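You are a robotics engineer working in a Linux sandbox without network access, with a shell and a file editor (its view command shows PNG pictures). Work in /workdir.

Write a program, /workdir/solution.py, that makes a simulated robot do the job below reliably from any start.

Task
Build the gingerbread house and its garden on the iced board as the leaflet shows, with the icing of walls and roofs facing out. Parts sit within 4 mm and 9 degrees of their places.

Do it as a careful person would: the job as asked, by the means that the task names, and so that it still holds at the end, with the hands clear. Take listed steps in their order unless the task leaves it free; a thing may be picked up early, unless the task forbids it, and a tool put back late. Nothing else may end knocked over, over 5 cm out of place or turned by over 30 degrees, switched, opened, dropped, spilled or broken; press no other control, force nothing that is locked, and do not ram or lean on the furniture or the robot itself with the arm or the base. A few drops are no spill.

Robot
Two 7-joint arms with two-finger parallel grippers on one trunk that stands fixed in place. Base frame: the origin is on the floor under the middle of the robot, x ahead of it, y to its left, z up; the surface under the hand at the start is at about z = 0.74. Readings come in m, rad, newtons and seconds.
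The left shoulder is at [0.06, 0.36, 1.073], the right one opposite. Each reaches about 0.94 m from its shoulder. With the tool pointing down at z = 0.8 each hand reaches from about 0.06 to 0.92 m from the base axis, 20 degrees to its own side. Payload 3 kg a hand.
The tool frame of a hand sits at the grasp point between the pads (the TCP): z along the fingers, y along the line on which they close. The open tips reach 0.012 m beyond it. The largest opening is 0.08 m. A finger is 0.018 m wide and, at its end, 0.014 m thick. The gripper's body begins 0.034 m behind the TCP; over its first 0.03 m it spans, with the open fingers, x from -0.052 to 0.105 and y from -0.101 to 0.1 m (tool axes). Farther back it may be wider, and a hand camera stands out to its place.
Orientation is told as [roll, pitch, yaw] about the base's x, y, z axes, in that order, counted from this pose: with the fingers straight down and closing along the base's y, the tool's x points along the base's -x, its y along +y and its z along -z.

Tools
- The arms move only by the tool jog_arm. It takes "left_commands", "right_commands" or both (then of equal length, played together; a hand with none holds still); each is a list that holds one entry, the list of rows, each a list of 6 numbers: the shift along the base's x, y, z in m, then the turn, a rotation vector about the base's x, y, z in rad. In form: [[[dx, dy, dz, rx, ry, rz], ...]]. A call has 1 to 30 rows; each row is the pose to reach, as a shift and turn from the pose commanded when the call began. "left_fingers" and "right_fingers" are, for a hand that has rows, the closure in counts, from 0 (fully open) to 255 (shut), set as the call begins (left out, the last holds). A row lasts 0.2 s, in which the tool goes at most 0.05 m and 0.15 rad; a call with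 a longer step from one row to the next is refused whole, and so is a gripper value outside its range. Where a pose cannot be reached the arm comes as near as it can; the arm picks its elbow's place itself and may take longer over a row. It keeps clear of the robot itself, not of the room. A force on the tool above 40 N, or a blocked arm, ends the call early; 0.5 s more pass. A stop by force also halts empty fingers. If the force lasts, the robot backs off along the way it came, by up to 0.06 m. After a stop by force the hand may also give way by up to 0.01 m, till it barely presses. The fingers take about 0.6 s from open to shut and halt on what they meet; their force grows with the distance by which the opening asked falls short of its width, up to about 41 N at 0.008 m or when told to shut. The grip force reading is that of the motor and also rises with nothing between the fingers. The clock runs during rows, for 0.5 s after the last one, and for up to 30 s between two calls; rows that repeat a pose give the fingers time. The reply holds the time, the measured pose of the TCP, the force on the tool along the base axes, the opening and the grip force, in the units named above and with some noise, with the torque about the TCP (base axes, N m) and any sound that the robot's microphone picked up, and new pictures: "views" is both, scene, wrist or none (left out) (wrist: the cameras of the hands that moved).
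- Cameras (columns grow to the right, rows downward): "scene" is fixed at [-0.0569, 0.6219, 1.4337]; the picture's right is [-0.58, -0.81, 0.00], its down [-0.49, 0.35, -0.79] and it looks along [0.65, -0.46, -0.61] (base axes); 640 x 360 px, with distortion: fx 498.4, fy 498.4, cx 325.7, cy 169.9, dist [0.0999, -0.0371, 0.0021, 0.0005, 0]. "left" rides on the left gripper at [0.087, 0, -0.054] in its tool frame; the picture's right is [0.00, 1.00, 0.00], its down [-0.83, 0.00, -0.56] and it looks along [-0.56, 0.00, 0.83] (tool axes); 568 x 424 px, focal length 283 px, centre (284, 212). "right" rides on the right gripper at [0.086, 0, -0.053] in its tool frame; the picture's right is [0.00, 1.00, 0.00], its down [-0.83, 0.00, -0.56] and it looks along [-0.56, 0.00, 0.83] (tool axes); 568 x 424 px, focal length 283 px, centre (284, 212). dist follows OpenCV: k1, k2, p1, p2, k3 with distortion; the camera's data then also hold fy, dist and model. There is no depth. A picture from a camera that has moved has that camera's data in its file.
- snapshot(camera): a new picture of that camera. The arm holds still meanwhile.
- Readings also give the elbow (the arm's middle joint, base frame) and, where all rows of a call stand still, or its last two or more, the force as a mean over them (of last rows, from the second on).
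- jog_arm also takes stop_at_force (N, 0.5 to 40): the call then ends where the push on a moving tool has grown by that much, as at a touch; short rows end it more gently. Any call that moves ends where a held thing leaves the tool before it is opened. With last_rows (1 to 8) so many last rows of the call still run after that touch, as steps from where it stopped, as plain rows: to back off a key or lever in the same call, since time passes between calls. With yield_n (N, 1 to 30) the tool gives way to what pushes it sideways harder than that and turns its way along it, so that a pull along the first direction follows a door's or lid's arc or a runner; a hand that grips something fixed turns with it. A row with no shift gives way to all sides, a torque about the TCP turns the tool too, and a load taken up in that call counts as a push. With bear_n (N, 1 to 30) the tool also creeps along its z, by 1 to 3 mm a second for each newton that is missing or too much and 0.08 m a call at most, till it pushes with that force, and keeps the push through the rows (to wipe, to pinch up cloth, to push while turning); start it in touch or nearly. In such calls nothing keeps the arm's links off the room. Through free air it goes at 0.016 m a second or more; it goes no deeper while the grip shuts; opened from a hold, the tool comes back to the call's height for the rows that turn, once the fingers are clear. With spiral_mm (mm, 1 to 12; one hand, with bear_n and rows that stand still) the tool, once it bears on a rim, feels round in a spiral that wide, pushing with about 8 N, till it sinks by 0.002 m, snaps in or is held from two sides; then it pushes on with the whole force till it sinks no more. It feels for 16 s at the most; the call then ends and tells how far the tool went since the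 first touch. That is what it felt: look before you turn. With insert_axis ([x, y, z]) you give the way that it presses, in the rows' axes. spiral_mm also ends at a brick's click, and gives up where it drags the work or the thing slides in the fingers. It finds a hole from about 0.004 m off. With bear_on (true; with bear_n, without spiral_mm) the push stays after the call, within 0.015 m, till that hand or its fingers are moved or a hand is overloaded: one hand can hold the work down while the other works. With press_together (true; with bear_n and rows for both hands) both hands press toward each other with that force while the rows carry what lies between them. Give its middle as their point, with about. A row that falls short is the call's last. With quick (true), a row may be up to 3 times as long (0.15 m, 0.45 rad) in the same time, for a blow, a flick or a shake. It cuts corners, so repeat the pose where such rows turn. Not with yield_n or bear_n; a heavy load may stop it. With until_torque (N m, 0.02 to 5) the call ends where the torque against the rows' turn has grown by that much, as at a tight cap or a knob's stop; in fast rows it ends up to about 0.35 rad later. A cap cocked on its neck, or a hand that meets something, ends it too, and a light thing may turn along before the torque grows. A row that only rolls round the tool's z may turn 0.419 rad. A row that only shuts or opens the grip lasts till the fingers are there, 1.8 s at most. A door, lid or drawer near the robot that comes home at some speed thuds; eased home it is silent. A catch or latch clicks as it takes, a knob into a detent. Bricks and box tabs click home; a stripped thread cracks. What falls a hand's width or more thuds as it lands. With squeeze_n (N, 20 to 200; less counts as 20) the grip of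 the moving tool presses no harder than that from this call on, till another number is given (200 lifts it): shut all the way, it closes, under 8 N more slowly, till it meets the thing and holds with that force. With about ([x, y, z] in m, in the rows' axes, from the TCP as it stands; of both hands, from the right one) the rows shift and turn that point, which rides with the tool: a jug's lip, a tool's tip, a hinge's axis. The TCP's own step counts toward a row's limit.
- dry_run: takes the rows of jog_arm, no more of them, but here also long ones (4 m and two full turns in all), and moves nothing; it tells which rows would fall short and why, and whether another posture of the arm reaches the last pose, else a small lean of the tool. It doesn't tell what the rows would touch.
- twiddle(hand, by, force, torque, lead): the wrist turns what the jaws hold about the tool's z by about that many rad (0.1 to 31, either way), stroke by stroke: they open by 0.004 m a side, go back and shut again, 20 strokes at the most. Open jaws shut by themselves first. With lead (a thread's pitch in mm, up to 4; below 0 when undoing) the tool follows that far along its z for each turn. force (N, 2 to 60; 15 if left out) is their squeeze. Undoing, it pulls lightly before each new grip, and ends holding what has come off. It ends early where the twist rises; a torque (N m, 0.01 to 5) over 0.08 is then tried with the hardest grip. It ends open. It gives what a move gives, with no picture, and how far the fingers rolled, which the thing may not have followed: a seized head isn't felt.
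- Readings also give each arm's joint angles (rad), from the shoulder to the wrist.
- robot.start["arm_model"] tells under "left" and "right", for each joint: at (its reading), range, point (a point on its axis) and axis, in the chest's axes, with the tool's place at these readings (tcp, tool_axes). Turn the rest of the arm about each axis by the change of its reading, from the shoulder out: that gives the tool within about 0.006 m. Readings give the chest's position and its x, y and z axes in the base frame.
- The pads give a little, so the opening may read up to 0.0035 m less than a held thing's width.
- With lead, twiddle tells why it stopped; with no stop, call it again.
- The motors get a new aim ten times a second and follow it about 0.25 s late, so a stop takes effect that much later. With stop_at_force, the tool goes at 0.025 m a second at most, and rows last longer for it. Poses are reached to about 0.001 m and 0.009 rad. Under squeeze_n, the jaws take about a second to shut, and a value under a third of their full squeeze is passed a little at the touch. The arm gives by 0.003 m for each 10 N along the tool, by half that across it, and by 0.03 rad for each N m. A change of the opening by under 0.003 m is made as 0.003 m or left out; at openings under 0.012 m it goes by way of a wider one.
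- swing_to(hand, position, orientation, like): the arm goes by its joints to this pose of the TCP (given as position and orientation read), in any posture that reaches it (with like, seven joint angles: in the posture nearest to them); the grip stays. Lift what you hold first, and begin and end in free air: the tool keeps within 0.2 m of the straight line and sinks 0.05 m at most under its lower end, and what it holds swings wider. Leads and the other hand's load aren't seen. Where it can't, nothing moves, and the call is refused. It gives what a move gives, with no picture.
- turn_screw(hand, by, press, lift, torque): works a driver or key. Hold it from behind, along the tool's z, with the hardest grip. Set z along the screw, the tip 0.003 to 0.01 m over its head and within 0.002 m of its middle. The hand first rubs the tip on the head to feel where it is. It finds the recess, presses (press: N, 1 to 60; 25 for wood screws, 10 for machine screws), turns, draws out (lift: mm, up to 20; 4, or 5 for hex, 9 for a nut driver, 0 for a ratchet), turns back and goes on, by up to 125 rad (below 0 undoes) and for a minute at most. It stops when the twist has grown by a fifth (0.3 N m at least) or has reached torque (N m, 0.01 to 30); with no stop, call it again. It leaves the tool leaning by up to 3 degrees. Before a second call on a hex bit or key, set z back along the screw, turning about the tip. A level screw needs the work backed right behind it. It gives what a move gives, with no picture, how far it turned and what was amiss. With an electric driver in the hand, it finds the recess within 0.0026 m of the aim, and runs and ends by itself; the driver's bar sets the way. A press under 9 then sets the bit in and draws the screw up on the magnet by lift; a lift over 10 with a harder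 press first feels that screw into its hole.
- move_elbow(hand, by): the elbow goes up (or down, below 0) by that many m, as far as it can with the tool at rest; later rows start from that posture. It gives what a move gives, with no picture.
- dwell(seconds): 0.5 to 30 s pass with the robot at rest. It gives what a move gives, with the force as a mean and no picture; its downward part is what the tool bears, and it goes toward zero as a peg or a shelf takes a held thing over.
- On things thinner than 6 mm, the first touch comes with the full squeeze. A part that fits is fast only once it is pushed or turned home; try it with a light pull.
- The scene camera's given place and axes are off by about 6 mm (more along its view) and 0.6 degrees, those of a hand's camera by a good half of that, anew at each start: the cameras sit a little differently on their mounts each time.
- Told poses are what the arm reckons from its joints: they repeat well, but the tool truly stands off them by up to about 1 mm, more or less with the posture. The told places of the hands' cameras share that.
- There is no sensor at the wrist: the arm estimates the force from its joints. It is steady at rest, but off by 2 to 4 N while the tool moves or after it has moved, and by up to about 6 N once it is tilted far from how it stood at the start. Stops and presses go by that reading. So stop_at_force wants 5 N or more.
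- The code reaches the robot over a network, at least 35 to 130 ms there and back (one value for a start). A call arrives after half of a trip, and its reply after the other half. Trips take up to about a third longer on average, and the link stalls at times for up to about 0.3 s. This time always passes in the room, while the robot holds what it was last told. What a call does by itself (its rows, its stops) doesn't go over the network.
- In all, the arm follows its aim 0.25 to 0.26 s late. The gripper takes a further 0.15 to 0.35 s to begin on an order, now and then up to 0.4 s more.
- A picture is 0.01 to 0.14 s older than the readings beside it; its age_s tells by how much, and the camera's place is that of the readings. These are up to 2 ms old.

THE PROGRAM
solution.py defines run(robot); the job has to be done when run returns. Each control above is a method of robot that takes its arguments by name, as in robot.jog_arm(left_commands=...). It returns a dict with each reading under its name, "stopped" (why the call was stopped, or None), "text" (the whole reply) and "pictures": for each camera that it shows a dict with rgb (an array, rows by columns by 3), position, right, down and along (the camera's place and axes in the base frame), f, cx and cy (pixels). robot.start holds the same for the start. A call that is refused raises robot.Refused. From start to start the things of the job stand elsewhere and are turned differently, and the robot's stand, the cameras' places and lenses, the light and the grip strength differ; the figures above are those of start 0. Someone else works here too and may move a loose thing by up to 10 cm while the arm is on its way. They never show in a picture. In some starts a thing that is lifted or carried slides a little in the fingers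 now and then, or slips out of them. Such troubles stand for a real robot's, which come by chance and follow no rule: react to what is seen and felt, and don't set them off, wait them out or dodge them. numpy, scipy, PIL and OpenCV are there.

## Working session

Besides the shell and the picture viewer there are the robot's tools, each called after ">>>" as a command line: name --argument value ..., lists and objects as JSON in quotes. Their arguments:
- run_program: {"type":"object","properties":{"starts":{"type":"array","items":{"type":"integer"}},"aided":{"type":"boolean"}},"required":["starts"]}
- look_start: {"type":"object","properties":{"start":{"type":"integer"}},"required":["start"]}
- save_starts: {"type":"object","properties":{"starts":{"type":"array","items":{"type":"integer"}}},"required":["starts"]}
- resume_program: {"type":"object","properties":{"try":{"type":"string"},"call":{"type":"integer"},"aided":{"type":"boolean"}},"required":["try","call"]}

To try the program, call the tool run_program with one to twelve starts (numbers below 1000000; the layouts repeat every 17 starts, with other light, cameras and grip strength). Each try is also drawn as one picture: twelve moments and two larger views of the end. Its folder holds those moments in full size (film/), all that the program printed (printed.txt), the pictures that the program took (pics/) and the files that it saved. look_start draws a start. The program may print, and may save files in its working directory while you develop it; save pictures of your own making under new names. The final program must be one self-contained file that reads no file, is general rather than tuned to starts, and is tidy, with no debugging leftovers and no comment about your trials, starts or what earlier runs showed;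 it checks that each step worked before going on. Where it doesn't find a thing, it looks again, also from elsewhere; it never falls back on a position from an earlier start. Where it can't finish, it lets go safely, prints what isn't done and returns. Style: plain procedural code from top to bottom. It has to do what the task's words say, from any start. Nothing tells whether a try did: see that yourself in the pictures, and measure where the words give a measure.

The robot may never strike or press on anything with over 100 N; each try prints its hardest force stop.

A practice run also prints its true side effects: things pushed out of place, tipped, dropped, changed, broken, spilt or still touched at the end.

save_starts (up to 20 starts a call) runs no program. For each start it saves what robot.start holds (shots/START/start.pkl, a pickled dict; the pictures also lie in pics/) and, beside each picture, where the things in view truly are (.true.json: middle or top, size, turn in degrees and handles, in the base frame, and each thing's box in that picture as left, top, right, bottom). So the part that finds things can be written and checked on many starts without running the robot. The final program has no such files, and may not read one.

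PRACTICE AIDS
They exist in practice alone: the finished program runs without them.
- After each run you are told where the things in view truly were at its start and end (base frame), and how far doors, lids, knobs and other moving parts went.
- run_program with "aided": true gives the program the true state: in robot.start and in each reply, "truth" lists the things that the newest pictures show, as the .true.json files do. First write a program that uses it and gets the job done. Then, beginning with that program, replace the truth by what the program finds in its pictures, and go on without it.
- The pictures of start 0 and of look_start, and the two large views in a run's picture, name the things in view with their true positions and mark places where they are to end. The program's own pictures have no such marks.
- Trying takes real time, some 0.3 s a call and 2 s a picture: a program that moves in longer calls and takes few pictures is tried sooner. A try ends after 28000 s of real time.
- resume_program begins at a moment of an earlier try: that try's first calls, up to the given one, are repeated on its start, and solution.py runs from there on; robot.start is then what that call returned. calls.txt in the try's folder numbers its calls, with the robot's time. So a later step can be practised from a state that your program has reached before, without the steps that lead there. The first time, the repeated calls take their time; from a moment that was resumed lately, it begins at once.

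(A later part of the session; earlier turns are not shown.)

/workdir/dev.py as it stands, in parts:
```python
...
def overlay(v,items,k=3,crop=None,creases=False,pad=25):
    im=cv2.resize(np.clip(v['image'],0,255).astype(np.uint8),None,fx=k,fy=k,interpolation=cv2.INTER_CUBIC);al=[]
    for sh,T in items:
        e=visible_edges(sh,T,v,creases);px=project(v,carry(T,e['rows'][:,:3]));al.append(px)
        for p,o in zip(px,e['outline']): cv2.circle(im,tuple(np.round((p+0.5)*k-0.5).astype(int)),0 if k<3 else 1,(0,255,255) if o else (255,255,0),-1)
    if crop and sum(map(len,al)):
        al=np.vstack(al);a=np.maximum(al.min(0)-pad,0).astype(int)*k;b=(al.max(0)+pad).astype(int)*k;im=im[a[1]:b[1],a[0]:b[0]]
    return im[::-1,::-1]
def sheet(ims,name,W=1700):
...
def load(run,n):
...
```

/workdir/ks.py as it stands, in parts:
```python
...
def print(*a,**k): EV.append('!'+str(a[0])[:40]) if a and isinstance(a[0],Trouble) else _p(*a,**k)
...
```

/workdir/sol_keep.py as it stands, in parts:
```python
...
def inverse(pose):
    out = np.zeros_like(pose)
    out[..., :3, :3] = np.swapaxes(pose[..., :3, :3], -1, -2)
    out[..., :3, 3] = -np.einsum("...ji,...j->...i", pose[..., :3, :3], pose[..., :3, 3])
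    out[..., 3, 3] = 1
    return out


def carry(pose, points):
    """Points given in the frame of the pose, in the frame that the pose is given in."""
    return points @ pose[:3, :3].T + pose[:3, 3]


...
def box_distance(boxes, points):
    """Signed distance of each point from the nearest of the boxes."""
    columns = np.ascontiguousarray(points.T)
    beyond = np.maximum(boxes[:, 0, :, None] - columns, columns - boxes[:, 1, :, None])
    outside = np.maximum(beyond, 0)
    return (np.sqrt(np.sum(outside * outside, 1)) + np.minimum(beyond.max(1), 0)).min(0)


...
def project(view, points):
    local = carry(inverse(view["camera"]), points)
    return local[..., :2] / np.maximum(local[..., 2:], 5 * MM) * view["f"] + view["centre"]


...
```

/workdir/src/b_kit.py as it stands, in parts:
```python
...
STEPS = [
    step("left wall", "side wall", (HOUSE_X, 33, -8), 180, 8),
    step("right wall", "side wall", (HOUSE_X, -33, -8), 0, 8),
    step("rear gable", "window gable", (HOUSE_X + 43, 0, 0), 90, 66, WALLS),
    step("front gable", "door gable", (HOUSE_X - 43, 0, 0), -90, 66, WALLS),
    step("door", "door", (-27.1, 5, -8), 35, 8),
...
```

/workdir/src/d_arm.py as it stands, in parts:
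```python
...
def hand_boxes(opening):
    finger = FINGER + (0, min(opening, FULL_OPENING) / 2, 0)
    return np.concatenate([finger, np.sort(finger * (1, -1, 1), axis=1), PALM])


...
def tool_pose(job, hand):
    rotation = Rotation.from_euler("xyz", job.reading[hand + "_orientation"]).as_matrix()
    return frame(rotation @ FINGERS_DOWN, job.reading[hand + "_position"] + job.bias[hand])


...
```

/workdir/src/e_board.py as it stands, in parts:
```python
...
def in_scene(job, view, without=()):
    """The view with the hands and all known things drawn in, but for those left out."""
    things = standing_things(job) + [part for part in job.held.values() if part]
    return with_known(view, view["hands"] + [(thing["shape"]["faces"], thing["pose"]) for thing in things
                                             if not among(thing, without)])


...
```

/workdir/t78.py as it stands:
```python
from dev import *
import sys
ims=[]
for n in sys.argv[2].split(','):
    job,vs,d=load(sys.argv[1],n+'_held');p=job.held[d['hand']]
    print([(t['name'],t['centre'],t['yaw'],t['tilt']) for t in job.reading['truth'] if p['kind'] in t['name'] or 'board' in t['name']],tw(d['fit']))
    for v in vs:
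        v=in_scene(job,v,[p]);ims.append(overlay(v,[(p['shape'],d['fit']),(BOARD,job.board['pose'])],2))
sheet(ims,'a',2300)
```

```bash
cd /workdir && export OMP_NUM_THREADS=1 OPENBLAS_NUM_THREADS=1; cat > t84.py <<'E'
import pickle,glob,sys,numpy as np
run,a,b=sys.argv[1],int(sys.argv[2]),int(sys.argv[3]);keys=sys.argv[4:];last=None
for f in sorted(glob.glob(f'/workdir/runs/{run}/d*.pkl')):
    n=int(f.split('/d')[-1][:4])
    if a<=n<=b:
        r=pickle.load(open(f,'rb'))['reading']
        s=[(t['name'].replace('gingerbread ',''),[round(x*1000) for x in t['centre']],round(t['yaw']),t['tilt']) for t in r.get('truth') or [] if any(k in t['name'] for k in keys)]
        if s!=last: print(f.split('/')[-1],s)
        last=s
E
python t84.py 042_start174 660 900 chimney roof ridge gumdrop;  python t78.py 042_start174 0729
```

```text
d0662_held.pkl [('roof', [711, 65, 848], -90, 45), ('roof', [710, 137, 848], -90, 45), ('ridge', [710, 101, 865], 0, 0), ('chimney', [710, 101, 890], 90, 0), ('gumdrop', [612, 131, 766], -108, 0)]
d0666_held.pkl [('roof', [711, 65, 848], -90, 45), ('roof', [710, 137, 848], -90, 45), ('ridge', [710, 101, 865], 0, 0), ('chimney', [710, 101, 890], 90, 0), ('gumdrop', [612, 131, 766], -108, 0), ('gumdrop', [611, 70, 776], 151, 4)]
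d0669_held.pkl [('roof', [711, 65, 848], -90, 45), ('roof', [710, 137, 848], -90, 45), ('ridge', [710, 101, 865], 0, 0), ('chimney', [710, 101, 890], 90, 0), ('gumdrop', [612, 131, 766], -108, 0), ('gumdrop', [611, 70, 771], 151, 4)]
d0673_placed.pkl [('roof', [711, 65, 848], -90, 45), ('roof', [710, 137, 848], -90, 45), ('ridge', [710, 101, 865], 0, 0), ('chimney', [710, 101, 890], 90, 0), ('gumdrop', [612, 131, 766], -108, 0)]
d0725_held.pkl [('roof', [711, 65, 848], -90, 45), ('roof', [710, 137, 848], -90, 45), ('ridge', [710, 101, 865], 0, 0), ('chimney', [710, 101, 890], 90, 0), ('gumdrop', [612, 131, 766], -108, 0), ('gumdrop', [612, 70, 766], 151, 0)]
d0741_placed.pkl [('roof', [711, 65, 848], -90, 45), ('roof', [710, 137, 848], -90, 45), ('ridge', [710, 101, 865], 0, 0), ('chimney', [710, 101, 890], 90, 0), ('gumdrop', [612, 131, 766], -108, 0)]
d0762_held.pkl [('roof', [710, 65, 848], -90, 45), ('roof', [710, 137, 848], -90, 45), ('ridge', [710, 101, 865], 0, 0), ('chimney', [710, 101, 890], 90, 0), ('gumdrop', [612, 131, 766], -108, 0)]
d0792_held.pkl [('roof', [710, 65, 848], -90, 45), ('roof', [710, 137, 848], -90, 45), ('ridge', [710, 101, 865], 0, 0), ('chimney', [710, 101, 890], 90, 0), ('gumdrop', [611, 131, 766], -108, 0)]
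d0800_held.pkl [('roof', [725, 65, 848], -90, 45), ('roof', [718, 137, 848], -90, 45), ('ridge', [713, 102, 865], 0, 2), ('chimney', [713, 102, 890], 90, 2), ('gumdrop', [611, 131, 766], -108, 0)]
d0803_held.pkl [('roof', [726, 65, 848], -90, 45), ('roof', [719, 137, 848], -90, 45), ('ridge', [714, 102, 865], 0, 1), ('chimney', [713, 102, 890], 90, 1), ('gumdrop', [611, 131, 766], -108, 0)]
d0807_held.pkl [('roof', [726, 65, 848], -90, 45), ('roof', [719, 137, 848], -90, 45), ('ridge', [714, 102, 865], -1, 1), ('chimney', [713, 102, 890], 90, 1), ('gumdrop', [612, 131, 766], -108, 0)]
d0808_trouble.pkl [('roof', [726, 65, 848], -90, 45), ('roof', [719, 137, 848], -90, 45), ('ridge', [714, 101, 866], 0, 2), ('chimney', [714, 101, 891], 90, 2), ('gumdrop', [612, 131, 766], -108, 0)]
d0813_held.pkl [('roof', [726, 65, 848], -90, 45), ('roof', [719, 137, 848], -90, 45), ('ridge', [714, 101, 865], 0, 0), ('chimney', [715, 100, 890], 90, 0), ('gumdrop', [612, 131, 767], -108, 0), ('gumdrop', [612, 70, 767], 151, 0)]
d0834_near.pkl [('roof', [726, 65, 848], -90, 45), ('roof', [718, 137, 848], -90, 45), ('ridge', [714, 101, 865], 0, 0), ('chimney', [715, 101, 890], 90, 0), ('gumdrop', [612, 131, 767], -108, 0)]
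d0872_near.pkl [('roof', [726, 65, 848], -90, 45), ('roof', [719, 137, 848], -90, 45), ('ridge', [714, 101, 865], 0, 0), ('chimney', [715, 101, 890], 90, 0), ('gumdrop', [612, 131, 766], -108, 0), ('gumdrop', [612, 70, 767], 151, 0)]
d0893_table.pkl [('roof', [726, 65, 848], -90, 45), ('roof', [719, 137, 848], -90, 45), ('ridge', [714, 101, 865], 0, 0), ('chimney', [715, 101, 890], 90, 0), ('gumdrop', [612, 131, 767], -108, 0)]
[] [576.6  70.  759.1][  0.1  -0.4 -54.2]
```

View /workdir/pics/a.png

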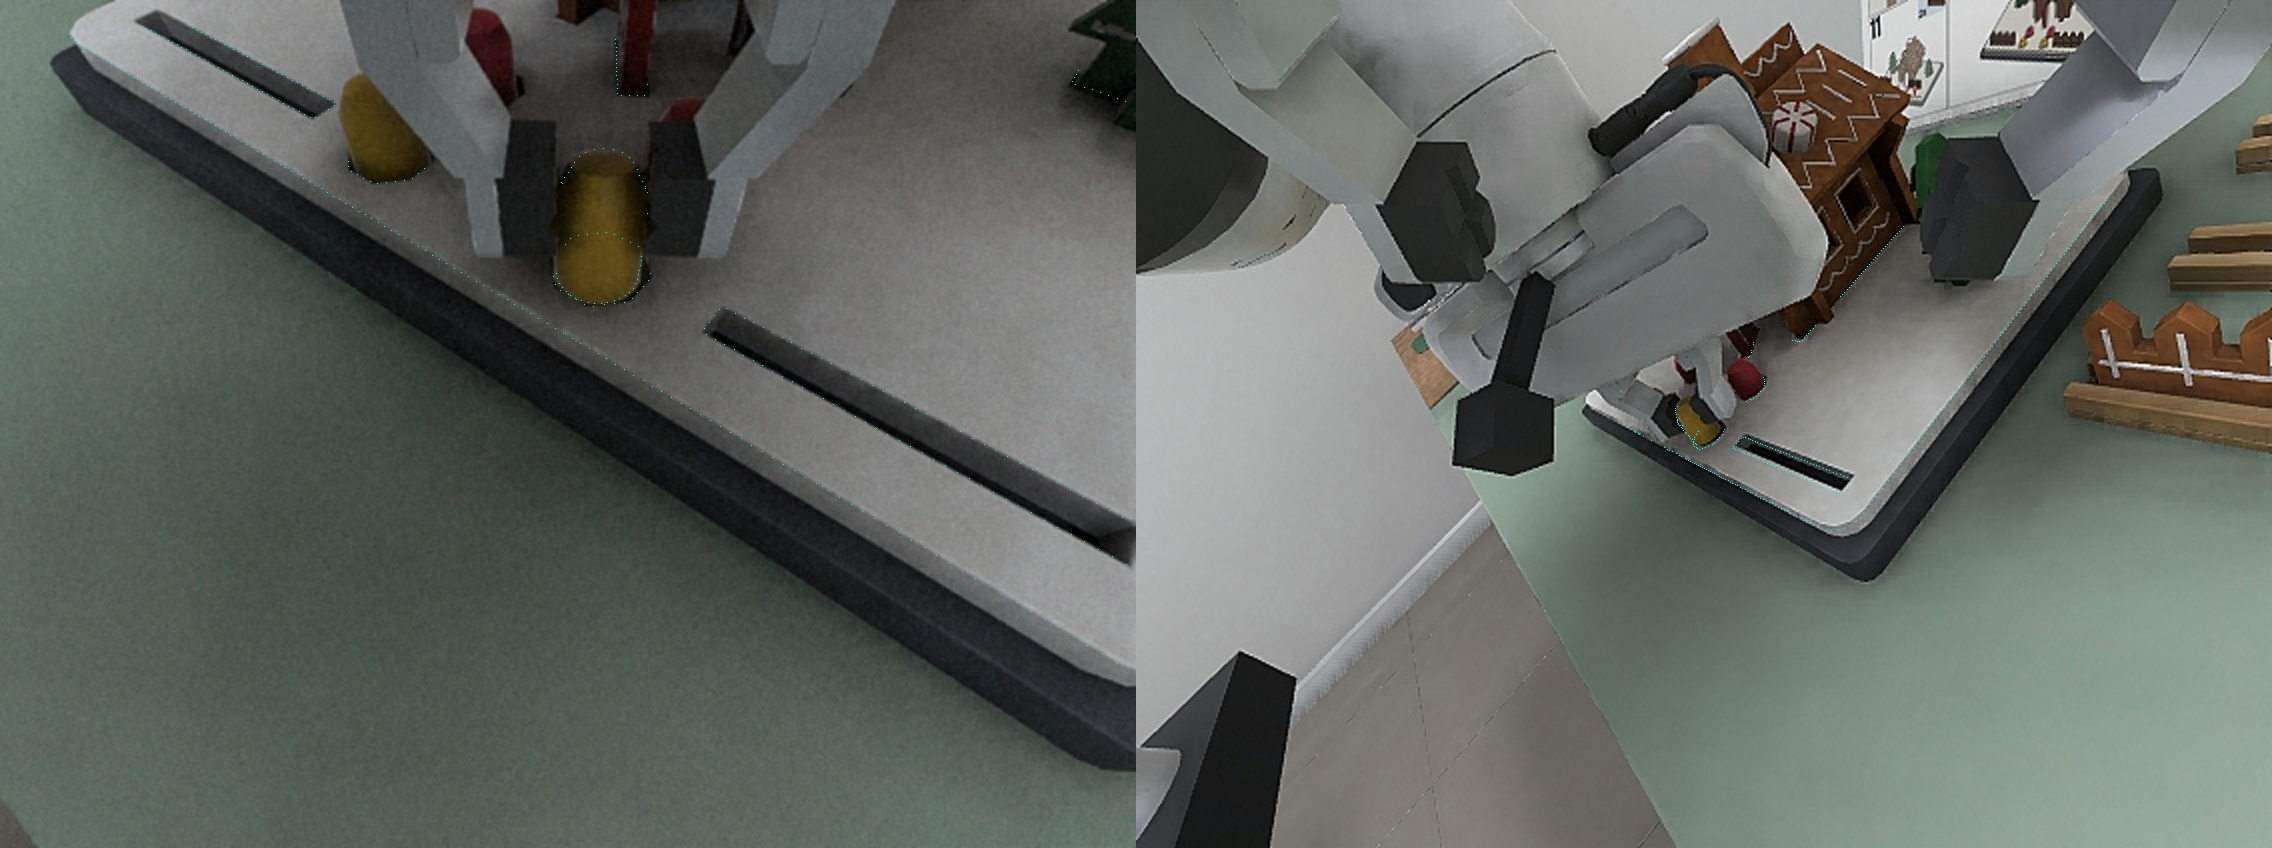

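```bash
cd /workdir && export OMP_NUM_THREADS=1 OPENBLAS_NUM_THREADS=1; cat v2.py; cat > t85.py <<'E'
from dev import *
import sys
ims=[]
for n in sys.argv[3:]:
    job,vs,d=load(sys.argv[1],n)
    P=[p for p in job.parts if p['kind']==sys.argv[2] and p['pose'] is not None]
    goal=job.board['pose']@[s for s in STEPS if s['kind']==sys.argv[2]][-1]['pose']
    p=min(P,key=lambda p:np.linalg.norm((p['pose']-goal)[:3,3]));T=d.get('fit',p['pose'])
    for v in vs:
        v=in_scene(job,v,[p]);c=project(v,carry(T,p['shape']['middle'])[None])[0].astype(int);k=4;h=45
        im=overlay(dict(v,image=v['image']*1.5),[(p['shape'],T)],k)[::-1,::-1]
        im=np.pad(im,((h*k,h*k),(h*k,h*k),(0,0)))[c[1]*k:(c[1]+2*h)*k,c[0]*k:(c[0]+2*h)*k][::-1,::-1].copy()
        cv2.putText(im,n+v['hand'][0],(3,18),0,.6,(255,0,0),2);ims.append(im)
sheet(ims,'a',1800)
E
python t85.py 042_start174 "yellow gumdrop" 0737 0741 0752 0762 0770 0774 0780 0792
```

```text
# v2.py run name[,name..] kind [half-size px] : crops around one part, overlay
from dev import *
import sys
run=sys.argv[1];ims=[];H=int(sys.argv[4]) if len(sys.argv)>4 else 70;k=280/H/1
for n in sys.argv[2].split(','):
    job,vs,d=load(run,n);ps=[p for p in job.parts if p['kind']==sys.argv[3].replace('_',' ') and p['pose'] is not None]
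    for v in vs[-5:]:
        p=min(ps,key=lambda p:np.linalg.norm(middle_of(p)-v['camera'][:3,3]))
        if d.get('fit') is not None and 'trouble' not in n: p['pose']=d['fit']
        c=project(v,middle_of(p)[None])[0];s=k/2
        M=np.array([[-s,0,140+s*c[0]],[0,-s,140+s*c[1]]]);im=cv2.warpAffine(np.clip(v['image'],0,255).astype(np.uint8),M,(280,280),flags=cv2.INTER_CUBIC)
        e=visible_edges(p['shape'],p['pose'],in_scene(job,v,[p]),False)
        if len(e['rows']):
            for q in project(v,carry(p['pose'],e['rows'][:,:3])): cv2.circle(im,tuple(np.round(M@np.r_[q,1]).astype(int)),0,(0,255,255),-1)
        cv2.putText(im,n[:6]+v['hand'][0],(3,14),0,.5,(0,0,255));ims.append(im)
sheet(ims,'a',1700)
```

View /workdir/pics/a.png

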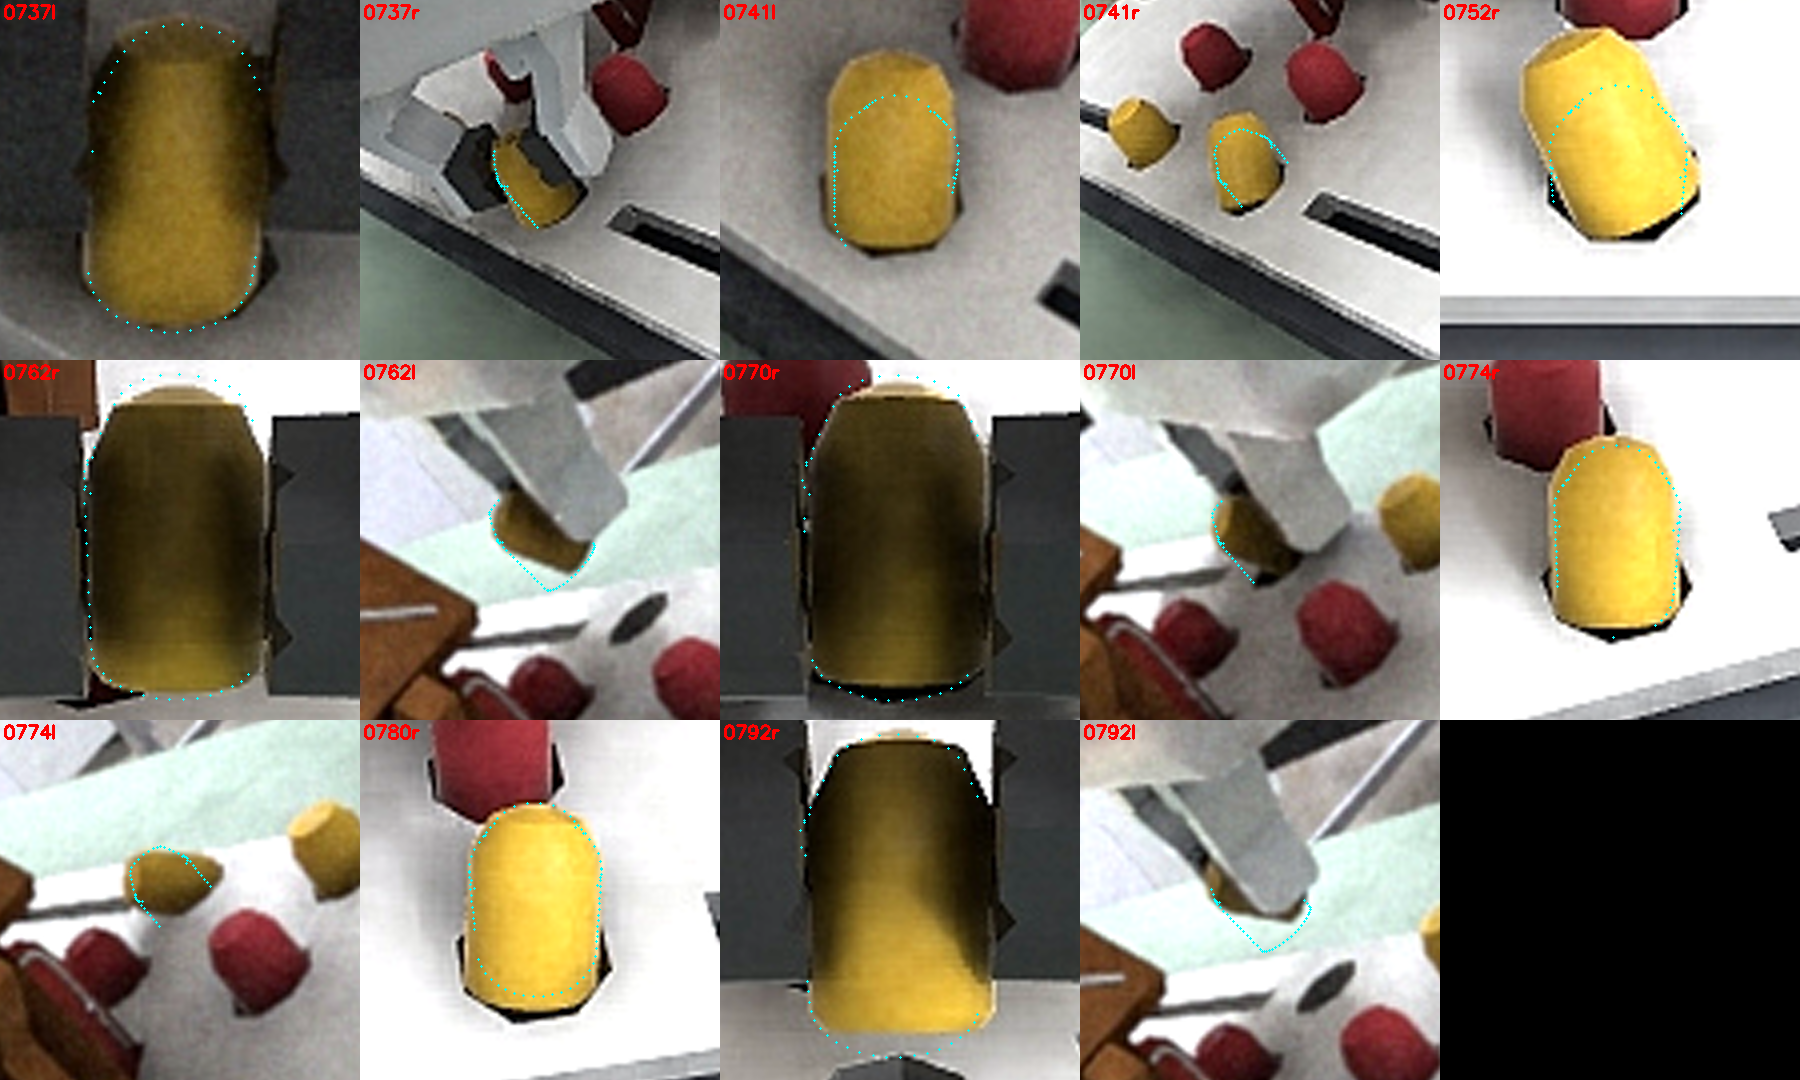

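```bash
cd /workdir && export OMP_NUM_THREADS=1 OPENBLAS_NUM_THREADS=1; cat > t86.py <<'E'
from dev import *
for n in ('0780','0792','0796','0800','0803','0807'):
    job,vs,d=load('042_start174',n)
    T=tool_pose(job,'right');p=job.held['right']
    out=[]
    for q in job.parts:
        if q['kind'] in('roof','ridge','chimney','door gable') :
            g=[box_distance(b[None],carry(inverse(T)@q['pose'],q['shape']['skin'])).min()*1e3 for b in hand_boxes(.017)]
            out.append((q['kind'],int(np.argmin(g)),round(min(g),1)))
    print(n,T[:3,3],T[:3,2],T[:3,0].round(2),out)
E
python t86.py; sed -n 792,802p runs/042_start174/calls.txt; python t78.py 042_start174 0800
```

```text
0780 [0.576 0.069 0.832] [ 0.002 -0.005 -1.   ] [-0.98  0.18 -0.  ] [('door gable', 8, np.float64(34.7)), ('roof', 8, np.float64(29.6)), ('roof', 8, np.float64(17.8)), ('ridge', 8, np.float64(22.3)), ('chimney', 8, np.float64(65.2))]
0792 [0.572 0.071 0.804] [ 0.009 -0.003 -1.   ] [-0.95  0.31 -0.01] [('door gable', 8, np.float64(33.6)), ('roof', 7, np.float64(19.2)), ('roof', 8, np.float64(17.4)), ('ridge', 7, np.float64(28.6)), ('chimney', 12, np.float64(63.0))]
0796 [0.573 0.071 0.787] [ 0.059 -0.046 -0.997] [-0.95  0.31 -0.07] [('door gable', 7, np.float64(30.7)), ('roof', 7, np.float64(16.6)), ('roof', 8, np.float64(19.7)), ('ridge', 12, np.float64(22.9)), ('chimney', 12, np.float64(68.2))]
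0800 [0.581 0.069 0.782] [-0.384  0.098 -0.918] [-0.88  0.28  0.4 ] [('door gable', 7, np.float64(-5.0)), ('roof', 7, np.float64(-21.1)), ('roof', 7, np.float64(-12.1)), ('ridge', 7, np.float64(-13.9)), ('chimney', 12, np.float64(-1.8))]
0803 [0.582 0.068 0.779] [-0.382  0.097 -0.919] [-0.88  0.28  0.39] [('door gable', 7, np.float64(-6.6)), ('roof', 7, np.float64(-22.6)), ('roof', 7, np.float64(-12.1)), ('ridge', 7, np.float64(-14.8)), ('chimney', 12, np.float64(-1.4))]
0807 [0.581 0.069 0.777] [-0.382  0.097 -0.919] [-0.88  0.28  0.39] [('door gable', 7, np.float64(-6.6)), ('roof', 7, np.float64(-22.7)), ('roof', 7, np.float64(-12.0)), ('ridge', 7, np.float64(-13.8)), ('chimney', 12, np.float64(-1.9))]
792 1601.2 s jog_arm
793 1602.7 s jog_arm
794 1604.3 s jog_arm
795 1605.1 s jog_arm
796 1606.0 s jog_arm
797 1608.8 s jog_arm
798 1609.8 s jog_arm
799 1610.7 s jog_arm
800 1611.5 s jog_arm
801 1612.6 s jog_arm
802 1613.4 s jog_arm
[] [576.   69.5 766.1][   0.     1.  -107.5]
```

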